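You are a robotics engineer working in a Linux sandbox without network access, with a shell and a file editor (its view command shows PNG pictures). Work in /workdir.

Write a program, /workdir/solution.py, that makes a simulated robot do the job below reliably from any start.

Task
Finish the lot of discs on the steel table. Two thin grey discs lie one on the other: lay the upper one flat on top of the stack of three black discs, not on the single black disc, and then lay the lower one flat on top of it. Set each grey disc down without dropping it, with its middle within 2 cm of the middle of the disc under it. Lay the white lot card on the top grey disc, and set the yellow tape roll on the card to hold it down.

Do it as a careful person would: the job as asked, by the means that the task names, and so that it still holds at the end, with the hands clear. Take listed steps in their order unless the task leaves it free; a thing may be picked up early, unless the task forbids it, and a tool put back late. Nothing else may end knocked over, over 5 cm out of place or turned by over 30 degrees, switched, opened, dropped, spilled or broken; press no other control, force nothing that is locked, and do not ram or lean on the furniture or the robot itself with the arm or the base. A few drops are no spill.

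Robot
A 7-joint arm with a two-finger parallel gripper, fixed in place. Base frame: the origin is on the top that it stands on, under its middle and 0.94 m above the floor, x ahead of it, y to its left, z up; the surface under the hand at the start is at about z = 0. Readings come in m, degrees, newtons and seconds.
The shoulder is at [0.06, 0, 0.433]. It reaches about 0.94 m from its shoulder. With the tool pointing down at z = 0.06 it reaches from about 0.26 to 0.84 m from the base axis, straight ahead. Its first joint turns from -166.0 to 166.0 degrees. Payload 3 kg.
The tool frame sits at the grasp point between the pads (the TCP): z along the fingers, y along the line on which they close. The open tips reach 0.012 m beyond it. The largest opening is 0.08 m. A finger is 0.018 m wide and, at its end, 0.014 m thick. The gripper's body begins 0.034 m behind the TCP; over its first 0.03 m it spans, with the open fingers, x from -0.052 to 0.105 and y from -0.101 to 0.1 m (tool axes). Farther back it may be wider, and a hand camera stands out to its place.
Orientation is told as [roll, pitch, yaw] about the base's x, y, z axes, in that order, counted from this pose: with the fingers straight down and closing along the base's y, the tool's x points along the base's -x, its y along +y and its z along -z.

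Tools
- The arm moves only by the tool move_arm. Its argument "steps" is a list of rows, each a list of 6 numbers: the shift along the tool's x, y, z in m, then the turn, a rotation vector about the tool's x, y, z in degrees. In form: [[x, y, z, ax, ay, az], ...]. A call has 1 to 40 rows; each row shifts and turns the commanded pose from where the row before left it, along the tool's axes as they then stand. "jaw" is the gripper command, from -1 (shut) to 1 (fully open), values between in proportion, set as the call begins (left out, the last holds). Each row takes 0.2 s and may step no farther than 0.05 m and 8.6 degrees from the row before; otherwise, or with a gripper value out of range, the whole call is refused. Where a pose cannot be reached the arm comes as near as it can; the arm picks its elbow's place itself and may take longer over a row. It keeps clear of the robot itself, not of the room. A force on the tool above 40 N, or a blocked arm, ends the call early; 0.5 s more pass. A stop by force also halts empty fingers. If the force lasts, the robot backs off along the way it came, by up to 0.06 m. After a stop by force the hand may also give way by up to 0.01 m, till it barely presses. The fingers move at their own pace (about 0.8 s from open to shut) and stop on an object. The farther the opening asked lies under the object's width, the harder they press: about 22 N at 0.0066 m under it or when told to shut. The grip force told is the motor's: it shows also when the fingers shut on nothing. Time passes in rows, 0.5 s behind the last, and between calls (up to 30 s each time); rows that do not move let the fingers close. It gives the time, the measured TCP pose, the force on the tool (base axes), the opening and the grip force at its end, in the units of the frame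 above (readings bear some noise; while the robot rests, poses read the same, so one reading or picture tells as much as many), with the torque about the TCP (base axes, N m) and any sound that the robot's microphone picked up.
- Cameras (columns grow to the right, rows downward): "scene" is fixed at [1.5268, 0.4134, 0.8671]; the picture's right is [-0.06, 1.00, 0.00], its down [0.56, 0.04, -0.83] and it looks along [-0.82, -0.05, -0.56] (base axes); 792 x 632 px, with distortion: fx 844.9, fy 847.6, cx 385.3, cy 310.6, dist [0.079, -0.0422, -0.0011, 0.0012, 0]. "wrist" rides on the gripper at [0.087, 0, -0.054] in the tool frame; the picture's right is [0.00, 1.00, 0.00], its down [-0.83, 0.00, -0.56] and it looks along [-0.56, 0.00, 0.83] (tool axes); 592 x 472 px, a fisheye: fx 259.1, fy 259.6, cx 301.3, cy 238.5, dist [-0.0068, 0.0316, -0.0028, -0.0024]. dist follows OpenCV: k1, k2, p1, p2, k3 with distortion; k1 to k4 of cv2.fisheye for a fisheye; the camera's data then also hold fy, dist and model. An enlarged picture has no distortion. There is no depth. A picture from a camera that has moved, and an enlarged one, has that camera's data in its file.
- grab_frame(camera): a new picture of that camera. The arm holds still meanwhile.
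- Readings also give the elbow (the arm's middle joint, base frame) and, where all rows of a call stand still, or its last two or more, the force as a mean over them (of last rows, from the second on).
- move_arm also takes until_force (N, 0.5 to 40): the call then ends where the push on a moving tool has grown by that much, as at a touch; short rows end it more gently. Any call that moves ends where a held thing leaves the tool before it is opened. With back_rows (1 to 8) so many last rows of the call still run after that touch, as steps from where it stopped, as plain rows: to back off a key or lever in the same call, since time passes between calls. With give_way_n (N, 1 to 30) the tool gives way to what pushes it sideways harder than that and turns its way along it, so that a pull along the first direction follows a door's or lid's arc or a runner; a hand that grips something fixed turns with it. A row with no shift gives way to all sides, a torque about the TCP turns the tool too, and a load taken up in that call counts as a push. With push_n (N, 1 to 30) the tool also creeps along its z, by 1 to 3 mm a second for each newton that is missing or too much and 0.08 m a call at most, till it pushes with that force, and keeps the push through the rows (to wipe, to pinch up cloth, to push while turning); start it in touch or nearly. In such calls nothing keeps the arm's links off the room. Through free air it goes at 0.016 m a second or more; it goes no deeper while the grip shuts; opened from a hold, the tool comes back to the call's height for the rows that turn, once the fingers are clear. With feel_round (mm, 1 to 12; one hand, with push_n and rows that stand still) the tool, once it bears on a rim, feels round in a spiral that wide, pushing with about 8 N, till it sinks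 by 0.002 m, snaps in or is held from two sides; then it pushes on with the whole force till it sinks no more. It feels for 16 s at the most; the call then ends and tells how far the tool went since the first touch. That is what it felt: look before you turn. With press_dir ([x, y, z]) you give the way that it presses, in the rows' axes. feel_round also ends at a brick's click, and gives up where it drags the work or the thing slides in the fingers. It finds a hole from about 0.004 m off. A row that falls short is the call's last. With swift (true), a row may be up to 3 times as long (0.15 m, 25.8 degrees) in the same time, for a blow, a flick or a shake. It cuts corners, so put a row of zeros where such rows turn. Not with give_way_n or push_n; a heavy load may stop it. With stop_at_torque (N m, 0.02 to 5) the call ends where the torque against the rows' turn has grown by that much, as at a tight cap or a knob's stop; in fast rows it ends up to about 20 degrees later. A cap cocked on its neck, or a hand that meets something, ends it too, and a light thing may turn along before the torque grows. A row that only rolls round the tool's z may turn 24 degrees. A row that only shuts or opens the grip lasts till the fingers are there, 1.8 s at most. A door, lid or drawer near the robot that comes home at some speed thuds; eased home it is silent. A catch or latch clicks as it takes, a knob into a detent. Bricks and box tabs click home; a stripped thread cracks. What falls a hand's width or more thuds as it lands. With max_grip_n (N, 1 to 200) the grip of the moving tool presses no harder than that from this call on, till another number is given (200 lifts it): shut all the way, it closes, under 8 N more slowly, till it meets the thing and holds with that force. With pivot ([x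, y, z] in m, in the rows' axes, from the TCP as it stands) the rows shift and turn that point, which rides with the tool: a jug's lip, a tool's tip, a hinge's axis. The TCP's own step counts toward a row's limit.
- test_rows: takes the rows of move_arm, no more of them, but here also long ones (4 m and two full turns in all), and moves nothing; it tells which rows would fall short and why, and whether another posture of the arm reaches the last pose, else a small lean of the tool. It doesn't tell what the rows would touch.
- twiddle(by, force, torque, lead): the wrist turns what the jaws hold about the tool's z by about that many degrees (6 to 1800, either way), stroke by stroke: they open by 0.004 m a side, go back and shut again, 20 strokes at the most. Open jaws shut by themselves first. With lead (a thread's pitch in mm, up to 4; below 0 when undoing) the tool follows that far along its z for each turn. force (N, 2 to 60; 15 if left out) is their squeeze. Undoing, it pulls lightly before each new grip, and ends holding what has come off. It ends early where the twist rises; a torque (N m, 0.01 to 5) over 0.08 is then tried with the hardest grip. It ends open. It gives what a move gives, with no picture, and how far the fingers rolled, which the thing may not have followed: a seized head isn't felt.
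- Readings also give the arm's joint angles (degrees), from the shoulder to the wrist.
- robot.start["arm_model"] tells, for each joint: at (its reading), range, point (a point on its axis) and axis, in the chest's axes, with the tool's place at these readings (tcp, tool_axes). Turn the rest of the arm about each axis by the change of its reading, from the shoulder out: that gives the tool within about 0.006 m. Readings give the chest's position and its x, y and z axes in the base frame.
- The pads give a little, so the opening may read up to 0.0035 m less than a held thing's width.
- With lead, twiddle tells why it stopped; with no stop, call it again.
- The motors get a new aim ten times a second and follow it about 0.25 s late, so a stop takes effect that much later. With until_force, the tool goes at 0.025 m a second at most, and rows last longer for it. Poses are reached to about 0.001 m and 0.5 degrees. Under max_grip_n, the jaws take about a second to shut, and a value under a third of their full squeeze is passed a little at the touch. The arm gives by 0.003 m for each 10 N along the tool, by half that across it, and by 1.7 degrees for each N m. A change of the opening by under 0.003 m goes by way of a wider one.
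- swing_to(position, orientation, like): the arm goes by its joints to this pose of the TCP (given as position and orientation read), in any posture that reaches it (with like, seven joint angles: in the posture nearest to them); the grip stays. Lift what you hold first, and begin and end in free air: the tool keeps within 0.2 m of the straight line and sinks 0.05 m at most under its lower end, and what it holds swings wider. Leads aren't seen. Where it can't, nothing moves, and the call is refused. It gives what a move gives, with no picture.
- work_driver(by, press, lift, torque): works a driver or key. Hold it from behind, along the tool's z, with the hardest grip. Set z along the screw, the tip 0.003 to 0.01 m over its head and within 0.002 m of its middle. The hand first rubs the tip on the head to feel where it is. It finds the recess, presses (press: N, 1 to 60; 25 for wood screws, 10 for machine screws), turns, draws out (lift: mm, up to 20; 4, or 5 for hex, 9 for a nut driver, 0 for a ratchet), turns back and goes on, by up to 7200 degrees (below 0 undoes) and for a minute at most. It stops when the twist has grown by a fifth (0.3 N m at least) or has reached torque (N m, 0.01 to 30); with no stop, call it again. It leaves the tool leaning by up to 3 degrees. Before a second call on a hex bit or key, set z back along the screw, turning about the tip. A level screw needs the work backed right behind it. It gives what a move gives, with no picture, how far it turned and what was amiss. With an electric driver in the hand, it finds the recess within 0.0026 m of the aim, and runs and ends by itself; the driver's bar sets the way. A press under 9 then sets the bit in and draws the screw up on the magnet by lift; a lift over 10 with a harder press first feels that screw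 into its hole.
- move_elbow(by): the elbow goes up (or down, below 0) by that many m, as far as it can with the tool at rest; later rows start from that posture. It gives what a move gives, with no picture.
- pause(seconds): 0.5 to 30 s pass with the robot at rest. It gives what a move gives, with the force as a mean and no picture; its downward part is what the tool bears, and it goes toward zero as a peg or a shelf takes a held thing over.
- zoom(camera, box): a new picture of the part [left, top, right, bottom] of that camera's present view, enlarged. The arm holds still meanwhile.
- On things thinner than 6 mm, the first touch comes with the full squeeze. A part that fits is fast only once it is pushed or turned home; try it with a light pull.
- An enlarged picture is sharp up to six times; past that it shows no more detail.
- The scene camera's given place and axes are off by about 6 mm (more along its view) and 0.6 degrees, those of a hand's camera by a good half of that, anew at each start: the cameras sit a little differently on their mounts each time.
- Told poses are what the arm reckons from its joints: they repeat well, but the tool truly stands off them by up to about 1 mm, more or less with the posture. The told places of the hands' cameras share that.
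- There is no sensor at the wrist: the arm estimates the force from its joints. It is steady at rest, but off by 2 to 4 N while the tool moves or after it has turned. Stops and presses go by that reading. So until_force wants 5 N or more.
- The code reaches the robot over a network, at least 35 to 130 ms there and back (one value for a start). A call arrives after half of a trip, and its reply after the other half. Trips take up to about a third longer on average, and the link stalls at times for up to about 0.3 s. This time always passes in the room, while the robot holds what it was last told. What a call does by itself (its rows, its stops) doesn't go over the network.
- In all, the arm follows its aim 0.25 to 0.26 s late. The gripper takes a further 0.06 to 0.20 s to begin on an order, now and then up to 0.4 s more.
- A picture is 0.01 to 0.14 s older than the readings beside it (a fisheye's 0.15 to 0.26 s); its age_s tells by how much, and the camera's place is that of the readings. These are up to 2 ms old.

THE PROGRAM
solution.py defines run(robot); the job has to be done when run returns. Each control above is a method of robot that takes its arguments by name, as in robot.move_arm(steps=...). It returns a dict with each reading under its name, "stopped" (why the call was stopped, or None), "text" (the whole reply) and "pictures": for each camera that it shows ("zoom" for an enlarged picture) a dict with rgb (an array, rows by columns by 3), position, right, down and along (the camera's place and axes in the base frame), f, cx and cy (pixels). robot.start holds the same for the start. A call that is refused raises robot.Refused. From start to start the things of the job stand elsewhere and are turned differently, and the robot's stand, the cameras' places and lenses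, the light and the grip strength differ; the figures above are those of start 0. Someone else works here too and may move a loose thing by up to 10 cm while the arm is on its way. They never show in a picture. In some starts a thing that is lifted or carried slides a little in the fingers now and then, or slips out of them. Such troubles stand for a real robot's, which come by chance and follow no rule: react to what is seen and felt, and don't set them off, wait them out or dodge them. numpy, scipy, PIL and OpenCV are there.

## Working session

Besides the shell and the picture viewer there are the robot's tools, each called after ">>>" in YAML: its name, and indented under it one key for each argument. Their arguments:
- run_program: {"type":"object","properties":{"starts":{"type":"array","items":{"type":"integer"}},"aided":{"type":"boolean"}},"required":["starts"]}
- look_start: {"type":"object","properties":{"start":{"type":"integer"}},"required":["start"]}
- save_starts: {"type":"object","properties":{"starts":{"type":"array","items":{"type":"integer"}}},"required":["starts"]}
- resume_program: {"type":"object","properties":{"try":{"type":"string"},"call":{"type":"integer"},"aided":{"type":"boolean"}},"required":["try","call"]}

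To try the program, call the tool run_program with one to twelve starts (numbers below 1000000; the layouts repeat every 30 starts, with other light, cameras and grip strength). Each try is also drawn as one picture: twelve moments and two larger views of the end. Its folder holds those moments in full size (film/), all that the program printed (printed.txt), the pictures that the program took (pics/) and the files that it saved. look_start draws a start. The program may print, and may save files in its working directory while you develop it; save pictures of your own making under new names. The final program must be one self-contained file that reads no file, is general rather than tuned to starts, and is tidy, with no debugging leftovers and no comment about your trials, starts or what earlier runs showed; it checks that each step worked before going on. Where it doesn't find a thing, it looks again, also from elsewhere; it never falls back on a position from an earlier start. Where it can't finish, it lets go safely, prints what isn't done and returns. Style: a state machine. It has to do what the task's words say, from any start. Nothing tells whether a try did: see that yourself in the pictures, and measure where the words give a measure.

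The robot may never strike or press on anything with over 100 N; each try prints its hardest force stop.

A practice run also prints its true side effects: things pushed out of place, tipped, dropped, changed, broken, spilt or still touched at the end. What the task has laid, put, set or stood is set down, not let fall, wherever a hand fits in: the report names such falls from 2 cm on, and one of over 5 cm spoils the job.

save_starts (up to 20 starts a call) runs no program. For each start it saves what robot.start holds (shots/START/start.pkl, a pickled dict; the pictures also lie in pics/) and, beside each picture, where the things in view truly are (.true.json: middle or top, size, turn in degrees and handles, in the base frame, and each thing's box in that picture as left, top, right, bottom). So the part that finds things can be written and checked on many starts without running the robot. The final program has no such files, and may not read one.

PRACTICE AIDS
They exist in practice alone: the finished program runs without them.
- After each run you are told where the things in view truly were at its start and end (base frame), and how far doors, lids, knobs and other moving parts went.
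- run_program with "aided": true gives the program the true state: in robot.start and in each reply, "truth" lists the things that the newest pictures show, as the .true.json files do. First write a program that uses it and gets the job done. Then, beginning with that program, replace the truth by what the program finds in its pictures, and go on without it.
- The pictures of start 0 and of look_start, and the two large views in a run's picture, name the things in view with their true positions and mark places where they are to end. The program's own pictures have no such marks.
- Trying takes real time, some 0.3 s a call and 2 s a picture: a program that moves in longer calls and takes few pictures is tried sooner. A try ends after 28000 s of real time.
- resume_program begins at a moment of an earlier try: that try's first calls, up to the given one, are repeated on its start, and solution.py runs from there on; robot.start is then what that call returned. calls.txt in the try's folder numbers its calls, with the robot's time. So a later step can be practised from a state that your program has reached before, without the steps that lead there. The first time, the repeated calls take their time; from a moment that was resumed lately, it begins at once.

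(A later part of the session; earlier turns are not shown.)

>>> run_program:
  starts: [2,0,28]
  aided: true

```text
start 2: the program ran to its end; ended at 439 s after 301 calls; force stops 0; side effects: none; picture: runs/008_start2/film.png
truly, at the start (base frame, m): thin grey disc middle [0.254, 0.283, 0.02], turned -135.0 degrees; black disc middle [0.711, 0.287, 0.05], turned -125.0 degrees; thin grey disc middle [0.29, 0.233, 0.007], turned -135.0 degrees; index card middle [0.528, 0.516, 0.001], turned -100.0 degrees; tape roll middle [0.366, 0.502, 0.02], turned -36.0 degrees
truly, at the end (base frame, m): thin grey disc middle [0.714, 0.287, 0.067], turned -157.0 degrees; black disc middle [0.711, 0.287, 0.05], turned -125.0 degrees; thin grey disc middle [0.716, 0.288, 0.08], turned -157.0 degrees; index card middle [0.716, 0.287, 0.087], turned -127.0 degrees; tape roll middle [0.716, 0.285, 0.108], turned -129.0 degrees; black disc middle [0.711, 0.284, 0.03], turned -125.0 degrees; black disc middle [0.708, 0.288, 0.01], turned -127.0 degrees; air valve middle [0.714, 0.007, 0.023], turned -115.0 degrees; black disc middle [0.969, 0.036, 0.01], turned -105.0 degrees; marker quill middle [0.491, -0.074, 0.223], slid to -0.0 (shut 0.0, open 0.055)
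truly, parts that move: marker quill slides from 0 (shut) to 55 (open) mm: -0 at the start, -0 to -0 on the way, -0 at the end; marker head turns from -100 (shut) to 100 (open) degrees: 0 at the start, 0 to 0 on the way, 0 at the end
CHECK: the card does not show under the roll
CHECK: the card does not show under the roll
CHECK: the card does not show under the roll
CHECK: the card does not show under the roll
CHECK: the card does not show under the roll
CHECK: the card does not show under the roll
CHECK: the card does not show under the roll
CHECK: the card does not show under the roll
CHECK: the card does not show under the roll
CHECK: the card does not show under the roll
FIND: too many tries with the tape roll
Not laid on the stack: the tape roll

start 0: the program ran to its end; ended at 584 s after 390 calls; force stops 4, the hardest at 40 N; side effects: none; picture: runs/008_start0/film.png
truly, at the start (base frame, m): thin grey disc middle [0.29, 0.318, 0.02], turned -135.0 degrees; black disc middle [0.746, 0.322, 0.05], turned -125.0 degrees; thin grey disc middle [0.325, 0.269, 0.007], turned -135.0 degrees; index card middle [0.641, 0.598, 0.001], turned -50.0 degrees; tape roll middle [0.499, 0.571, 0.02], turned 146.0 degrees
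truly, at the end (base frame, m): thin grey disc middle [0.747, 0.323, 0.067], turned 176.0 degrees; black disc middle [0.746, 0.322, 0.05], turned -125.0 degrees; thin grey disc middle [0.748, 0.325, 0.08], turned -154.0 degrees; index card middle [0.749, 0.326, 0.087], turned -64.0 degrees; tape roll middle [0.749, 0.323, 0.108], turned 71.0 degrees; black disc middle [0.746, 0.319, 0.03], turned -125.0 degrees; black disc middle [0.744, 0.324, 0.01], turned -127.0 degrees; air valve middle [0.75, 0.043, 0.023], turned -115.0 degrees; black disc middle [1.004, 0.071, 0.01], turned -105.0 degrees; marker quill middle [0.527, -0.039, 0.223], slid to -0.0 (shut 0.0, open 0.055)
truly, parts that move: marker quill slides from 0 (shut) to 55 (open) mm: -0 at the start, -0 to -0 on the way, -0 at the end; marker head turns from -100 (shut) to 100 (open) degrees: 0 at the start, 0 to 0 on the way, 0 at the end
TAKE: the fingers did not get hold of the upper grey disc
TAKE: the fingers did not get hold of the upper grey disc
SET_DOWN: the upper grey disc did not come down where it should
CHECK: the card does not show under the roll
CHECK: the card does not show under the roll
CHECK: the card does not show under the roll
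CHECK: the card does not show under the roll
CHECK: the card does not show under the roll
CHECK: the card does not show under the roll
CHECK: the card does not show under the roll
CHECK: the card does not show under the roll
CHECK: the card does not show under the roll
CHECK: the card does not show under the roll
FIND: too many tries with the tape roll
Not laid on the stack: the tape roll

start 28: the program ran to its end; ended at 104 s after 70 calls; force stops 1, the hardest at 40 N; side effects: none; picture: runs/008_start28/film.png
truly, at the start (base frame, m): thin grey disc middle [0.29, 0.318, 0.02], turned -135.0 degrees; black disc middle [0.746, 0.322, 0.05], turned -125.0 degrees; thin grey disc middle [0.325, 0.269, 0.007], turned -135.0 degrees; index card middle [0.449, 0.562, 0.001], turned -143.0 degrees; tape roll middle [0.649, 0.554, 0.02], turned 130.0 degrees; marker quill middle [0.527, -0.039, 0.223], slid to -0.0 (shut 0.0, open 0.055); air valve middle [0.75, 0.042, 0.023], turned -115.0 degrees; marker head middle [0.437, -0.129, 0.304], turned to 0.0 degrees (shut -100.0, open 100.0); black disc middle [0.746, 0.319, 0.03], turned -125.0 degrees; black disc middle [0.744, 0.324, 0.01], turned -127.0 degrees; black disc middle [1.004, 0.071, 0.01], turned -105.0 degrees
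truly, at the end (base frame, m): thin grey disc middle [0.291, 0.317, 0.02], turned -135.0 degrees; black disc middle [0.746, 0.322, 0.05], turned -125.0 degrees; thin grey disc middle [0.325, 0.269, 0.007], turned -135.0 degrees; index card middle [0.449, 0.562, 0.001], turned -143.0 degrees; tape roll middle [0.649, 0.554, 0.02], turned 130.0 degrees; marker quill middle [0.527, -0.039, 0.223], slid to -0.0 (shut 0.0, open 0.055); black disc middle [0.746, 0.319, 0.03], turned -125.0 degrees; air valve middle [0.75, 0.042, 0.023], turned -115.0 degrees; black disc middle [0.744, 0.324, 0.01], turned -127.0 degrees; marker head middle [0.437, -0.129, 0.304], turned to 0.0 degrees (shut -100.0, open 100.0); marker pilot tube middle [0.461, -0.104, 0.45]
truly, parts that move: marker quill slides from 0 (shut) to 55 (open) mm: -0 at the start, -0 to -0 on the way, -0 at the end; marker head turns from -100 (shut) to 100 (open) degrees: 0 at the start, 0 to 0 on the way, 0 at the end
CHECK: the upper grey disc does not show where it was laid
FIND: the upper grey disc is not to be seen
Not laid on the stack: the upper grey disc, the lower grey disc, the lot card, the tape roll
```

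```bash
cd /workdir; cut -c1-260 runs/008_start28/log.txt | sed -n 1,110p
```

```text
SURVEY the upper grey disc None
   1 move_arm n16 {} t 4.8 [0.5553, 0.3598, 0.2883] [0.0, -0.1, 0.0] F [1.5, -0.9, -2.3] op 0.08 g 0.0 q3 7.4 q4 112.8  
  -> CALIBRATE thing [283.1, 329.6, 37.7] y44.0 t0.0 grip None cpu 1.1
CALIBRATE the upper grey disc [283.1, 329.6, 37.7] y44.0 t0.0
   2 swing_to n0 {} t 6.5 [0.7109, 0.3127, 0.1996] [-0.1, 0.1, -34.2] F [-1.8, 2.0, -0.8] op 0.08 g 0.0 q3 -24.7 q4 82.2  
   4 pic wrist [('thin g', [0.29, 0.318, 0.02], -135.0, 0), ('black ', [0.746, 0.322, 0.05], -125.0, 0), ('thin g', [0.325, 0.269, 0.007], -135.0, 0), ('index ', [0.449, 0.562, 0.001], -143.0, 0), ('tape r', [0.649, 0.554, 0.02], 130.0, 0)]
   5 move_arm n3 {} t 9.0 [0.7115, 0.3131, 0.126] [0.0, 0.0, -34.1] F [-1.6, -0.6, -2.0] op 0.08 g 0.0 q3 -21.8 q4 79.5  
   7 pic wrist [('thin g', [0.29, 0.318, 0.02], -135.0, 0), ('black ', [0.746, 0.322, 0.05], -125.0, 0), ('thin g', [0.325, 0.269, 0.007], -135.0, 0), ('index ', [0.449, 0.562, 0.001], -143.0, 0), ('tape r', [0.649, 0.554, 0.02], 130.0, 0)]
   8 move_arm n3 {} t 11.4 [0.7105, 0.3127, 0.2003] [0.0, 0.0, -34.1] F [-0.7, 0.1, -2.8] op 0.08 g 0.0 q3 -23.6 q4 82.5  
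   9 swing_to n0 {} t 14.4 [0.717, 0.3072, 0.2001] [0.1, -0.1, 85.2] F [2.6, -2.8, -0.8] op 0.08 g 0.0 q3 25.9 q4 81.2  
   11 pic wrist [('thin g', [0.29, 0.318, 0.02], -135.0, 0), ('black ', [0.746, 0.322, 0.05], -125.0, 0), ('thin g', [0.325, 0.269, 0.007], -135.0, 0), ('index ', [0.449, 0.562, 0.001], -143.0, 0), ('tape r', [0.649, 0.554, 0.02], 130.0, 0)]
   12 move_arm n3 {} t 16.9 [0.7177, 0.3079, 0.1256] [0.1, -0.1, 85.1] F [3.9, -0.7, 1.0] op 0.08 g 0.1 q3 23.1 q4 78.2  
   14 pic wrist [('thin g', [0.29, 0.318, 0.02], -135.0, 0), ('black ', [0.746, 0.322, 0.05], -125.0, 0), ('thin g', [0.325, 0.269, 0.007], -135.0, 0), ('index ', [0.449, 0.562, 0.001], -143.0, 0), ('tape r', [0.649, 0.554, 0.02], 130.0, 0)]
   15 move_arm n3 {} t 19.3 [0.717, 0.3069, 0.1994] [0.1, -0.1, 85.1] F [3.8, -1.9, -2.6] op 0.08 g 0.0 q3 25.3 q4 81.2  
   16 swing_to n0 {} t 23.0 [0.7235, 0.3076, 0.1998] [0.0, 0.0, -155.2] F [4.1, -2.9, -1.1] op 0.08 g 0.0 q3 17.0 q4 79.6  
   18 pic wrist [('thin g', [0.29, 0.318, 0.02], -135.0, 0), ('black ', [0.746, 0.322, 0.05], -125.0, 0), ('thin g', [0.325, 0.269, 0.007], -135.0, 0), ('index ', [0.449, 0.562, 0.001], -143.0, 0), ('tape r', [0.649, 0.554, 0.02], 130.0, 0)]
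   19 move_arm n3 {} t 25.5 [0.7231, 0.3079, 0.1259] [0.1, 0.0, -155.3] F [3.9, -3.1, -1.9] op 0.08 g 0.0 q3 15.8 q4 76.9  
   21 pic wrist [('thin g', [0.29, 0.318, 0.02], -135.0, 0), ('black ', [0.746, 0.322, 0.05], -125.0, 0), ('thin g', [0.325, 0.269, 0.007], -135.0, 0), ('index ', [0.449, 0.562, 0.001], -143.0, 0), ('tape r', [0.649, 0.554, 0.02], 130.0, 0)]
  sightings [('[743.9, 319.7, 60.6] y-5.4 t0.0', 7), ('[744.3, 320.0, 61.0] y-125.2 t0.0', 6), ('[750.6, 320.4, 60.5] y114.9 t0.0', 7), ('[750.4, 320.1, 60.6] y174.9 t0.0', 6), ('[746.6, 326.5, 59.9] y-65.1 t0.0', 7), ('[746.7, 325.8, 60.8] y175.0 t0.0', 7)]
  mount [2.72 0.09 1.43] [-0.18  0.29 -0.08] [747.1, 322.2, 60.0] y-5.0 t0.0 miss 0.425
  -> FIND thing [283.1, 329.6, 37.7] y44.0 t0.0 grip None cpu 0.9
FIND the upper grey disc [283.1, 329.6, 37.7] y44.0 t0.0
   22 move_arm n3 {} t 27.9 [0.7229, 0.3074, 0.1998] [0.0, 0.0, -155.3] F [4.6, -1.7, -0.9] op 0.08 g 0.2 q3 17.9 q4 79.8  
   23 swing_to n0 {} t 30.6 [0.363, 0.3286, 0.2001] [-0.3, 0.1, 179.1] F [6.7, -2.2, -1.4] op 0.08 g 0.1 q3 15.1 q4 147.7  
   25 pic wrist [('thin g', [0.29, 0.318, 0.02], -135.0, 0), ('black ', [0.746, 0.322, 0.05], -125.0, 0), ('thin g', [0.325, 0.269, 0.007], -135.0, 0), ('index ', [0.449, 0.562, 0.001], -143.0, 0), ('tape r', [0.649, 0.554, 0.02], 130.0, 0)]
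  -> PLAN thing [290.8, 318.3, 24.9] y-74.4 t0.0 grip None cpu 0.2
PLAN the upper grey disc [290.8, 318.3, 24.9] y-74.4 t0.0
  -> TAKE thing [290.8, 318.3, 24.9] y-74.4 t0.0 grip [324.7, 309.5, 23.9] y75.6 t0.0 cpu 0.0
TAKE the upper grey disc [290.8, 318.3, 24.9] y-74.4 t0.0
   26 swing_to n0 {} t 35.0 [0.3651, 0.313, 0.1995] [-0.2, -0.2, 75.3] F [4.4, -1.0, 0.0] op 0.08 g 0.0 q3 2.9 q4 149.6  
   27 move_arm n1 {'jaw': 0.4} t 36.0 [0.3651, 0.313, 0.1994] [-0.2, -0.2, 75.3] F [4.3, -0.9, 0.3] op 0.056 g 0.0 q3 2.9 q4 149.6  
   28 move_arm n9 {} t 38.4 [0.3244, 0.3094, 0.0737] [0.1, 0.1, 75.8] F [2.3, -0.6, -0.1] op 0.056 g 0.1 q3 0.2 q4 148.7  
   30 pic wrist [('thin g', [0.29, 0.318, 0.02], -135.0, 0), ('black ', [0.746, 0.322, 0.05], -125.0, 0), ('thin g', [0.325, 0.269, 0.007], -135.0, 0), ('index ', [0.449, 0.562, 0.001], -143.0, 0), ('tape r', [0.649, 0.554, 0.02], 130.0, 0)]
   31 move_arm n1 {} t 40.3 [0.3244, 0.3097, 0.0672] [0.0, 0.1, 75.7] F [2.9, -0.3, -1.3] op 0.056 g 0.0 q3 0.1 q4 148.1  
   32 move_arm n13 {'until_force': 6.0} t 43.5 [0.3244, 0.3099, 0.0305] [0.0, 0.1, 75.7] F [-0.3, 0.3, 0.6] op 0.056 g 0.1 q3 -0.3 q4 144.8  
   33 move_arm n10 {'until_force': 6.0} t 45.8 [0.3249, 0.3098, 0.0255] [0.0, 0.1, 75.7] F [0.6, 0.0, -0.4] op 0.056 g 0.1 q3 -0.4 q4 144.2 stopped in row 8: touch; the commanded pose now lies on the row's line, as far along as the tool got 
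   34 move_arm n1 {'jaw': -1.0} t 46.7 [0.3244, 0.3086, 0.0253] [-0.1, 0.1, 75.6] F [2.4, -2.5, 1.4] op 0.0465 g 26.4 q3 -0.6 q4 144.4 stopped in row 1: the force on the tool passed its limit at 40 N (the readings are from after the stop); the commanded pose i
  -> CARRY thing [290.9, 318.4, 25.9] y-74.4 t0.0 grip [324.8, 309.7, 24.9] y75.6 t0.0 cpu 0.1
CARRY the upper grey disc [290.9, 318.4, 25.9] y-74.4 t0.0
   35 move_arm n12 {} t 49.6 [0.3242, 0.3094, 0.1013] [-0.1, 0.1, 75.6] F [1.5, -1.4, 0.0] op 0.0477 g 0.1 q3 0.4 q4 150.8  
   36 move_arm n31 {} t 56.4 [0.7613, 0.2908, 0.1025] [0.3, 0.1, 25.2] F [-1.9, 0.7, -0.1] op 0.0477 g 0.1 q3 -7.0 q4 63.4  
  -> SET_DOWN thing [290.9, 318.4, 25.9] y-74.4 t0.0 grip [324.8, 309.7, 24.9] y75.6 t0.0 cpu 0.0
SET_DOWN the upper grey disc [290.9, 318.4, 25.9] y-74.4 t0.0
   37 move_arm n9 {'until_force': 19.0} t 58.8 [0.7614, 0.2905, 0.0766] [0.2, 0.1, 25.3] F [0.3, -0.6, 0.5] op 0.0477 g 0.0 q3 -6.7 q4 60.8  
   38 move_arm n22 {'until_force': 19.0} t 62.5 [0.7617, 0.2907, 0.0722] [0.6, -0.4, 25.3] F [-0.2, 2.1, -0.8] op 0.0477 g 0.1 q3 -6.3 q4 60.7 stopped in row 16: touch; the commanded pose now lies on the row's line, as far along as the tool got 
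   39 move_arm n1 {'jaw': 0.4} t 63.7 [0.7612, 0.2905, 0.0713] [0.0, 0.1, 25.3] F [0.5, 0.2, -0.9] op 0.0557 g 0.1 q3 -6.7 q4 60.2  
   40 move_arm n5 {} t 65.3 [0.7608, 0.2906, 0.0966] [0.0, 0.1, 25.3] F [1.1, 1.2, 1.4] op 0.0557 g 0.0 q3 -6.8 q4 63.2  
  -> CHECK thing [747.1, 322.2, 73.0] y-124.9 t0.0 grip None cpu 0.0
CHECK the upper grey disc [747.1, 322.2, 73.0] y-124.9 t0.0
   41 move_arm n2 {} t 66.3 [0.7608, 0.2909, 0.1563] [0.0, 0.1, 25.4] F [-0.2, 1.4, -0.6] op 0.0557 g 0.1 q3 -7.1 q4 67.5  
   43 pic wrist [('thin g', [0.291, 0.317, 0.02], -135.0, 0), ('black ', [0.746, 0.322, 0.05], -125.0, 0), ('thin g', [0.325, 0.269, 0.007], -135.0, 0), ('index ', [0.449, 0.562, 0.001], -143.0, 0), ('tape r', [0.649, 0.554, 0.02], 130.0, 0)]
  !! Setback the upper grey disc does not show where it was laid
RECOVER the upper grey disc [747.1, 322.2, 73.0] y-124.9 t0.0
   44 move_arm n2 {} t 68.5 [0.7614, 0.2917, 0.2001] [0.0, 0.1, 25.4] F [-0.5, 0.0, 0.8] op 0.0557 g 0.0 q3 -7.2 q4 68.5  
  -> FIND thing [747.1, 322.2, 73.0] y-124.9 t0.0 grip None cpu 0.0
FIND the upper grey disc [747.1, 322.2, 73.0] y-124.9 t0.0
   45 swing_to n0 {} t 70.0 [0.6672, 0.3234, 0.1997] [0.2, 0.1, -0.9] F [-0.4, 0.6, -1.2] op 0.0557 g 0.1 q3 -25.5 q4 93.0  
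   47 pic wrist [('thin g', [0.291, 0.317, 0.02], -135.0, 0), ('black ', [0.746, 0.322, 0.05], -125.0, 0), ('thin g', [0.325, 0.269, 0.007], -135.0, 0), ('index ', [0.449, 0.562, 0.001], -143.0, 0), ('tape r', [0.649, 0.554, 0.02], 130.0, 0)]
   48 swing_to n0 {} t 75.4 [0.3635, 0.3283, 0.2001] [0.0, -0.1, 179.1] F [3.8, -1.1, 2.1] op 0.0557 g 0.1 q3 12.8 q4 147.5  
   49 pic scene [('thin g', [0.291, 0.317, 0.02], -135.0, 0), ('black ', [0.746, 0.322, 0.05], -125.0, 0), ('thin g', [0.325, 0.269, 0.007], -135.0, 0), ('index ', [0.449, 0.562, 0.001], -143.0, 0), ('tape r', [0.649, 0.554, 0.02], 130.0, 0)]
   50 swing_to n0 {} t 79.8 [0.6585, 0.3258, 0.1996] [-0.1, 0.2, 0.0] F [-1.8, -0.8, 0.5] op 0.0557 g 0.1 q3 -24.8 q4 94.8  
   52 pic wrist [('thin g', [0.291, 0.317, 0.02], -135.0, 0), ('black ', [0.746, 0.322, 0.05], -125.0, 0), ('thin g', [0.325, 0.269, 0.007], -135.0, 0), ('index ', [0.449, 0.562, 0.001], -143.0, 0), ('tape r', [0.649, 0.554, 0.02], 130.0, 0)]
   53 swing_to n0 {} t 82.1 [0.6847, 0.3233, 0.1995] [0.0, 0.2, -0.8] F [-1.3, -0.8, -0.8] op 0.0557 g 0.0 q3 -26.3 q4 88.2  
   55 pic wrist [('thin g', [0.291, 0.317, 0.02], -135.0, 0), ('black ', [0.746, 0.322, 0.05], -125.0, 0), ('thin g', [0.325, 0.269, 0.007], -135.0, 0), ('index ', [0.449, 0.562, 0.001], -143.0, 0), ('tape r', [0.649, 0.554, 0.02], 130.0, 0)]
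   56 swing_to n0 {} t 85.2 [0.6021, 0.4721, 0.2002] [-0.1, 0.3, 59.0] F [0.8, 0.2, -0.8] op 0.0557 g 0.0 q3 -24.3 q4 83.2  
   58 pic wrist [('thin g', [0.291, 0.317, 0.02], -135.0, 0), ('black ', [0.746, 0.322, 0.05], -125.0, 0), ('thin g', [0.325, 0.269, 0.007], -135.0, 0), ('index ', [0.449, 0.562, 0.001], -143.0, 0), ('tape r', [0.649, 0.554, 0.02], 130.0, 0)]
   59 swing_to n0 {} t 88.4 [0.4318, 0.4745, 0.2] [-0.1, 0.1, 119.2] F [3.4, -1.6, 1.1] op 0.0557 g 0.1 q3 16.4 q4 115.4  
   61 pic wrist [('thin g', [0.291, 0.317, 0.02], -135.0, 0), ('black ', [0.746, 0.322, 0.05], -125.0, 0), ('thin g', [0.325, 0.269, 0.007], -135.0, 0), ('index ', [0.449, 0.562, 0.001], -143.0, 0), ('tape r', [0.649, 0.554, 0.02], 130.0, 0)]
   62 swing_to n0 {} t 92.0 [0.3453, 0.3285, 0.1997] [-0.3, 0.0, 179.0] F [4.5, -0.3, -0.4] op 0.0557 g 0.0 q3 15.1 q4 149.8  
   64 pic wrist [('thin g', [0.291, 0.317, 0.02], -135.0, 0), ('black ', [0.746, 0.322, 0.05], -125.0, 0), ('thin g', [0.325, 0.269, 0.007], -135.0, 0), ('index ', [0.449, 0.562, 0.001], -143.0, 0), ('tape r', [0.649, 0.554, 0.02], 130.0, 0)]
   65 swing_to n0 {} t 95.3 [0.4274, 0.1794, 0.2001] [-0.3, 0.1, -153.9] F [3.6, -0.6, 1.0] op 0.0557 g 0.0 q3 12.0 q4 154.6  
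   67 pic wrist [('thin g', [0.291, 0.317, 0.02], -135.0, 0), ('black ', [0.746, 0.322, 0.05], -125.0, 0), ('thin g', [0.325, 0.269, 0.007], -135.0, 0), ('index ', [0.449, 0.562, 0.001], -143.0, 0), ('tape r', [0.649, 0.554, 0.02], 130.0, 0)]
   68 swing_to n0 {} t 103.2 [0.5978, 0.1767, 0.2] [0.1, 0.2, -61.2] F [-5.4, -0.5, -2.5] op 0.0557 g 0.0 q3 -13.3 q4 123.7  
   70 pic wrist [('thin g', [0.291, 0.317, 0.02], -135.0, 0), ('black ', [0.746, 0.322, 0.05], -125.0, 0), ('thin g', [0.325, 0.269, 0.007], -135.0, 0), ('index ', [0.449, 0.562, 0.001], -143.0, 0), ('tape r', [0.649, 0.554, 0.02], 130.0, 0)]
  !! Impasse the upper grey disc is not to be seen
GIVE_UP the upper grey disc [747.1, 322.2, 73.0] y-124.9 t0.0
  -> DONE thing [747.1, 322.2, 73.0] y-124.9 t0.0 grip None cpu 0.0
```

```bash
cd /workdir; grep -v ' pic ' runs/008_start0/log.txt | cut -c1-220 | sed -n 18,110p
```

```text
   23 swing_to n0 {} t 29.1 [0.3805, 0.3157, 0.1998] [-0.3, 0.0, -179.0] F [1.9, 1.4, -2.1] op 0.08 g 0.0 q3 12.4 q4 147.1  
  -> PLAN thing [291.0, 320.3, 26.0] y-76.1 t0.0 grip None cpu 0.2
PLAN the upper grey disc [291.0, 320.3, 26.0] y-76.1 t0.0
  -> TAKE thing [291.0, 320.3, 26.0] y-76.1 t0.0 grip [324.6, 310.6, 25.0] y73.9 t0.0 cpu 0.0
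TAKE the upper grey disc [291.0, 320.3, 26.0] y-76.1 t0.0
   26 swing_to n0 {} t 33.5 [0.3647, 0.3127, 0.2003] [0.1, -0.1, 73.8] F [2.3, -0.7, -0.6] op 0.08 g 0.0 q3 1.0 q4 149.5  
   27 move_arm n1 {'jaw': 0.4} t 34.6 [0.3647, 0.3126, 0.2003] [0.1, -0.1, 73.8] F [2.4, -0.9, -0.6] op 0.056 g 0.1 q3 1.0 q4 149.5  
   28 move_arm n9 {} t 37.0 [0.3244, 0.3103, 0.0741] [0.1, 0.0, 73.8] F [0.8, 1.0, -3.2] op 0.056 g 0.1 q3 0.3 q4 148.6  
   31 move_arm n1 {} t 38.8 [0.3249, 0.3103, 0.0667] [0.1, -0.1, 73.8] F [1.3, 1.6, -2.2] op 0.056 g 0.0 q3 0.2 q4 148.0  
   32 move_arm n13 {'until_force': 6.0} t 42.0 [0.3243, 0.31, 0.03] [0.1, -0.1, 73.8] F [0.9, -1.8, 1.6] op 0.056 g 0.1 q3 -0.2 q4 144.8  
   33 move_arm n10 {'until_force': 6.0} t 44.0 [0.3242, 0.3103, 0.0254] [0.1, -0.1, 73.8] F [0.4, -1.2, -0.6] op 0.056 g 0.0 q3 -0.3 q4 144.3 stopped in row 8: touch; the commanded pose now lies on the row's line, as far
   34 move_arm n1 {'jaw': -1.0} t 49.3 [0.3255, 0.3089, 0.0256] [-0.1, 0.0, 74.2] F [-0.3, 0.5, -0.6] op 0.0602 g 0.0 q3 -0.6 q4 144.3 stopped in row 1: the force on the tool passed its limit at 40 N (the readings are fr
  !! Setback the fingers did not get hold of the upper grey disc
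RECOVER the upper grey disc [290.9, 319.6, 25.9] y-75.9 t0.0
   35 move_arm n1 {'jaw': 0.4} t 50.3 [0.3245, 0.3088, 0.0254] [-0.1, 0.0, 74.2] F [0.7, 0.7, -0.8] op 0.056 g 0.0 q3 -0.6 q4 144.4  
   36 move_arm n5 {} t 51.8 [0.3252, 0.3087, 0.0509] [-0.1, -0.1, 74.2] F [2.3, 1.1, -2.6] op 0.056 g 0.1 q3 -0.4 q4 146.9  
   37 move_arm n5 {} t 53.4 [0.3241, 0.3094, 0.1999] [-0.1, -0.1, 74.2] F [1.0, 2.2, -0.6] op 0.056 g 0.0 q3 4.3 q4 155.1  
  -> FIND thing [290.9, 319.6, 25.9] y-75.9 t0.0 grip None cpu 0.0
FIND the upper grey disc [290.9, 319.6, 25.9] y-75.9 t0.0
   38 swing_to n0 {} t 56.6 [0.3708, 0.3193, 0.1999] [0.2, -0.1, 179.8] F [-0.9, 2.7, -2.6] op 0.056 g 0.1 q3 12.4 q4 147.6  
  -> PLAN thing [293.1, 320.9, 25.9] y-136.9 t0.0 grip None cpu 0.2
PLAN the upper grey disc [293.1, 320.9, 25.9] y-136.9 t0.0
  -> TAKE thing [293.1, 320.9, 25.9] y-136.9 t0.0 grip [326.6, 310.7, 24.9] y73.1 t0.0 cpu 0.0
TAKE the upper grey disc [293.1, 320.9, 25.9] y-136.9 t0.0
   41 swing_to n0 {} t 61.0 [0.367, 0.3119, 0.2004] [-0.1, 0.0, 73.0] F [0.7, 0.9, -1.8] op 0.056 g 0.0 q3 0.7 q4 149.3  
   42 move_arm n1 {'jaw': 0.4} t 61.7 [0.367, 0.3119, 0.2004] [-0.1, 0.0, 73.1] F [1.0, 0.9, -2.0] op 0.056 g 0.1 q3 0.8 q4 149.3  
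   43 move_arm n9 {} t 64.0 [0.3258, 0.311, 0.0743] [-0.1, 0.0, 73.1] F [0.0, 0.0, -0.9] op 0.056 g 0.0 q3 0.0 q4 148.4  
   46 move_arm n1 {} t 65.9 [0.3263, 0.3102, 0.0668] [-0.1, 0.0, 73.1] F [-0.2, -0.1, -0.9] op 0.056 g 0.0 q3 -0.1 q4 147.9  
   47 move_arm n13 {'until_force': 6.0} t 69.1 [0.3264, 0.3102, 0.0306] [0.0, 0.0, 73.2] F [0.1, 0.4, 0.5] op 0.0563 g 0.0 q3 -0.5 q4 144.6  
   48 move_arm n10 {'until_force': 6.0} t 71.2 [0.3265, 0.3101, 0.0253] [0.0, 0.0, 73.1] F [-0.5, -0.2, 0.0] op 0.056 g 0.1 q3 -0.5 q4 144.1 stopped in row 8: touch; the commanded pose now lies on the row's line, as far 
   49 move_arm n1 {'jaw': -1.0} t 72.1 [0.3261, 0.3099, 0.0255] [-0.2, 0.1, 73.1] F [0.1, 0.2, 1.6] op 0.0522 g 0.2 q3 -0.9 q4 144.1 stopped in row 1: the force on the tool passed its limit at 40 N (the readings are from
  !! Setback the fingers did not get hold of the upper grey disc
RECOVER the upper grey disc [292.7, 320.0, 25.9] y-136.7 t0.0
   50 move_arm n1 {'jaw': 0.4} t 72.8 [0.3261, 0.31, 0.0255] [-0.2, 0.1, 73.1] F [-0.6, 0.4, 1.3] op 0.0563 g 0.0 q3 -0.8 q4 144.1  
   51 move_arm n5 {} t 74.4 [0.3251, 0.31, 0.0514] [-0.2, 0.1, 73.1] F [-0.7, 0.1, -1.9] op 0.0563 g 0.1 q3 -0.6 q4 146.7  
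   52 move_arm n5 {} t 75.9 [0.325, 0.3099, 0.2005] [-0.2, 0.1, 73.1] F [-1.2, 1.7, -1.4] op 0.0563 g 0.0 q3 3.9 q4 154.8  
  -> FIND thing [292.7, 320.0, 25.9] y-136.7 t0.0 grip None cpu 0.0
FIND the upper grey disc [292.7, 320.0, 25.9] y-136.7 t0.0
   53 swing_to n0 {} t 79.2 [0.3724, 0.3194, 0.1995] [0.2, 0.1, 179.5] F [0.9, 3.2, -2.4] op 0.0563 g 0.1 q3 12.2 q4 147.4  
  -> PLAN thing [294.0, 320.8, 25.8] y-16.8 t0.0 grip None cpu 0.2
PLAN the upper grey disc [294.0, 320.8, 25.8] y-16.8 t0.0
  -> TAKE thing [294.0, 320.8, 25.8] y-16.8 t0.0 grip [327.5, 310.7, 24.8] y73.2 t0.0 cpu 0.0
TAKE the upper grey disc [294.0, 320.8, 25.8] y-16.8 t0.0
   56 swing_to n0 {} t 83.6 [0.368, 0.3117, 0.2002] [0.2, -0.1, 72.9] F [0.6, 0.2, 0.6] op 0.0563 g 0.1 q3 0.8 q4 149.2  
   57 move_arm n1 {'jaw': 0.4} t 84.3 [0.368, 0.3117, 0.2002] [0.2, -0.1, 73.0] F [0.5, 0.0, 0.5] op 0.0563 g 0.0 q3 0.8 q4 149.2  
   58 move_arm n9 {} t 86.7 [0.3273, 0.3105, 0.0745] [0.2, 0.0, 73.0] F [0.1, 0.6, 0.1] op 0.0563 g 0.1 q3 0.5 q4 148.3  
   61 move_arm n1 {} t 88.5 [0.3274, 0.3099, 0.067] [0.2, -0.1, 73.0] F [1.2, 0.6, -0.8] op 0.0563 g 0.1 q3 0.4 q4 147.8  
   62 move_arm n13 {'until_force': 6.0} t 91.7 [0.3275, 0.31, 0.0306] [0.2, -0.1, 73.0] F [-2.2, -0.3, 0.1] op 0.0563 g 0.0 q3 0.0 q4 144.5  
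   63 move_arm n10 {'until_force': 6.0} t 93.8 [0.3271, 0.3101, 0.0252] [0.2, 0.0, 73.0] F [-0.6, 1.4, 1.5] op 0.056 g 0.1 q3 -0.1 q4 144.0 stopped in row 8: touch; the commanded pose now lies on the row's line, as far a
   64 move_arm n1 {'jaw': -1.0} t 99.3 [0.3269, 0.3093, 0.0254] [0.0, 0.0, 73.7] F [-1.8, -2.1, 1.4] op 0.0464 g 22.8 q3 -0.4 q4 144.1  
  -> CARRY thing [293.7, 320.0, 25.9] y-16.7 t0.0 grip [327.2, 309.9, 24.9] y73.3 t0.0 cpu 0.1
CARRY the upper grey disc [293.7, 320.0, 25.9] y-16.7 t0.0
   65 move_arm n12 {} t 102.2 [0.3272, 0.3091, 0.0965] [-1.1, 0.1, 73.6] F [-0.4, -0.1, -19.0] op 0.0464 g 22.1 q3 -1.8 q4 150.4  
   66 move_arm n31 {} t 109.0 [0.7605, 0.2921, 0.0962] [-1.2, 0.1, 25.6] F [-0.3, -2.7, -18.2] op 0.0464 g 22.2 q3 -7.6 q4 63.3  
  -> SET_DOWN thing [293.7, 320.0, 25.9] y-16.7 t0.0 grip [327.2, 309.9, 24.9] y73.3 t0.0 cpu 0.0
SET_DOWN the upper grey disc [293.7, 320.0, 25.9] y-16.7 t0.0
   67 move_arm n9 {'until_force': 19.0} t 111.3 [0.7616, 0.292, 0.0734] [-0.2, 0.0, 25.8] F [-1.0, -0.6, -13.2] op 0.0464 g 22.0 q3 -6.7 q4 60.2  
   68 move_arm n22 {'until_force': 19.0} t 115.2 [0.7655, 0.2928, 0.0754] [0.0, -0.6, 26.2] F [0.9, 0.9, -0.9] op 0.0602 g 0.0 q3 -6.4 q4 59.3 stopped in row 17: the force on the tool passed its limit at 40 N (the readin
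  !! Setback the upper grey disc did not come down where it should
RECOVER the upper grey disc [293.7, 320.0, 25.9] y-16.7 t0.0
   69 move_arm n1 {'jaw': 0.4} t 116.3 [0.7641, 0.2936, 0.0722] [0.1, -0.2, 26.2] F [0.6, 2.0, -0.3] op 0.056 g 0.2 q3 -6.3 q4 58.7  
   70 move_arm n5 {} t 117.8 [0.7638, 0.2939, 0.0975] [0.2, -0.2, 26.2] F [3.1, 1.4, -3.3] op 0.056 g 0.1 q3 -6.4 q4 61.7  
   71 move_arm n4 {} t 119.2 [0.7638, 0.2938, 0.1965] [0.2, -0.1, 26.2] F [2.6, 0.5, -2.7] op 0.056 g 0.0 q3 -6.7 q4 67.4  
  -> FIND thing [750.0, 324.2, 76.4] y-63.8 t0.6 grip None cpu 0.0
FIND the upper grey disc [750.0, 324.2, 76.4] y-63.8 t0.6
   72 swing_to n0 {} t 120.6 [0.6703, 0.3221, 0.1998] [0.2, -0.1, 1.3] F [2.5, -0.3, 1.4] op 0.056 g 0.0 q3 -24.2 q4 92.7  
  -> PLAN thing [749.7, 323.2, 73.0] y114.8 t0.0 grip None cpu 0.2
PLAN the upper grey disc [749.7, 323.2, 73.0] y114.8 t0.0
  -> TAKE thing [749.7, 323.2, 73.0] y114.8 t0.0 grip [714.9, 326.4, 72.0] y84.8 t0.0 cpu 0.0
TAKE the upper grey disc [749.7, 323.2, 73.0] y114.8 t0.0
   75 swing_to n0 {} t 124.1 [0.6745, 0.3245, 0.2004] [-0.1, -0.1, 84.8] F [1.1, 3.2, -3.4] op 0.056 g 0.1 q3 24.9 q4 91.2  
   76 move_arm n1 {'jaw': 0.4} t 124.8 [0.6744, 0.3244, 0.2001] [0.0, -0.2, 84.6] F [1.6, 3.3, -3.3] op 0.056 g 0.0 q3 24.8 q4 91.2  
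   77 move_arm n6 {} t 126.6 [0.7148, 0.3266, 0.1227] [0.0, -0.2, 84.6] F [4.9, 5.8, -1.5] op 0.056 g 0.0 q3 21.3 q4 76.3  
   80 move_arm n1 {} t 128.5 [0.7149, 0.3274, 0.1145] [0.0, -0.1, 85.1] F [3.7, 5.0, -1.7] op 0.056 g 0.0 q3 21.2 q4 75.6  
   81 move_arm n13 {'until_force': 6.0} t 131.7 [0.7146, 0.3264, 0.0772] [0.0, -0.1, 85.1] F [-3.2, -2.1, -1.0] op 0.056 g 0.0 q3 20.1 q4 72.8  
   82 move_arm n10 {'until_force': 6.0} t 134.2 [0.715, 0.3266, 0.0721] [-0.3, -0.2, 85.0] F [0.1, 1.1, -0.6] op 0.056 g 0.0 q3 19.8 q4 72.6 stopped in row 10: touch; the commanded pose now lies on the row's line, as far
   83 move_arm n1 {'jaw': -1.0} t 139.7 [0.7148, 0.3268, 0.0729] [0.0, -0.2, 85.2] F [-1.5, 0.5, 1.6] op 0.0464 g 21.9 q3 19.9 q4 72.3  
  -> CARRY thing [749.5, 324.0, 73.0] y115.3 t0.0 grip [714.6, 326.9, 72.0] y85.3 t0.0 cpu 0.1
CARRY the upper grey disc [749.5, 324.0, 73.0] y115.3 t0.0
   84 move_arm n5 {} t 141.3 [0.7131, 0.3269, 0.0947] [1.6, 0.4, 85.7] F [1.2, -0.5, -19.2] op 0.0464 g 22.1 q3 20.8 q4 72.8  
   85 move_arm n1 {} t 142.0 [0.7115, 0.3255, 0.0957] [1.5, 0.4, 85.7] F [1.6, -0.7, -17.5] op 0.0464 g 21.5 q3 20.9 q4 73.8  
  -> SET_DOWN thing [749.5, 324.0, 73.0] y115.3 t0.0 grip [714.6, 326.9, 72.0] y85.3 t0.0 cpu 0.0
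SET_DOWN the upper grey disc [749.5, 324.0, 73.0] y115.3 t0.0
   86 move_arm n9 {'until_force': 19.0} t 144.4 [0.712, 0.3253, 0.0734] [0.2, 0.2, 85.6] F [-2.4, 0.6, -11.6] op 0.0464 g 21.9 q3 19.8 q4 73.3  
   87 move_arm n22 {'until_force': 19.0} t 147.5 [0.7131, 0.3257, 0.0732] [0.2, 0.0, 85.5] F [2.3, 0.1, -2.1] op 0.0464 g 21.8 q3 19.8 q4 72.8 stopped in row 13: touch; the commanded pose now lies on the row's line, as f
   88 move_arm n1 {'jaw': 0.4} t 148.4 [0.7123, 0.3247, 0.0733] [0.2, 0.0, 85.5] F [-0.5, 0.3, -0.2] op 0.0563 g 0.1 q3 19.7 q4 73.3  
   89 move_arm n5 {} t 150.0 [0.7119, 0.3248, 0.0981] [0.2, 0.0, 85.5] F [0.7, -0.6, -0.3] op 0.0563 g 0.0 q3 20.3 q4 75.6  
  -> CHECK thing [747.1, 321.8, 73.0] y115.1 t0.0 grip None cpu 0.0
CHECK the upper grey disc [747.1, 321.8, 73.0] y115.1 t0.0
   90 move_arm n2 {} t 150.9 [0.7118, 0.3248, 0.1582] [0.2, 0.0, 85.5] F [0.3, 0.3, -0.8] op 0.0563 g 0.0 q3 21.9 q4 79.0  
  -> FIND thing [747.7, 323.3, 71.8] y114.8 t0.0 grip None cpu 0.1
FIND the lower grey disc [300.9, 314.4, 34.1] y104.6 t0.0
   93 move_arm n2 {} t 153.0 [0.7115, 0.3251, 0.199] [0.2, 0.0, 85.5] F [1.5, 0.4, -1.5] op 0.0563 g 0.0 q3 23.0 q4 80.2  
```

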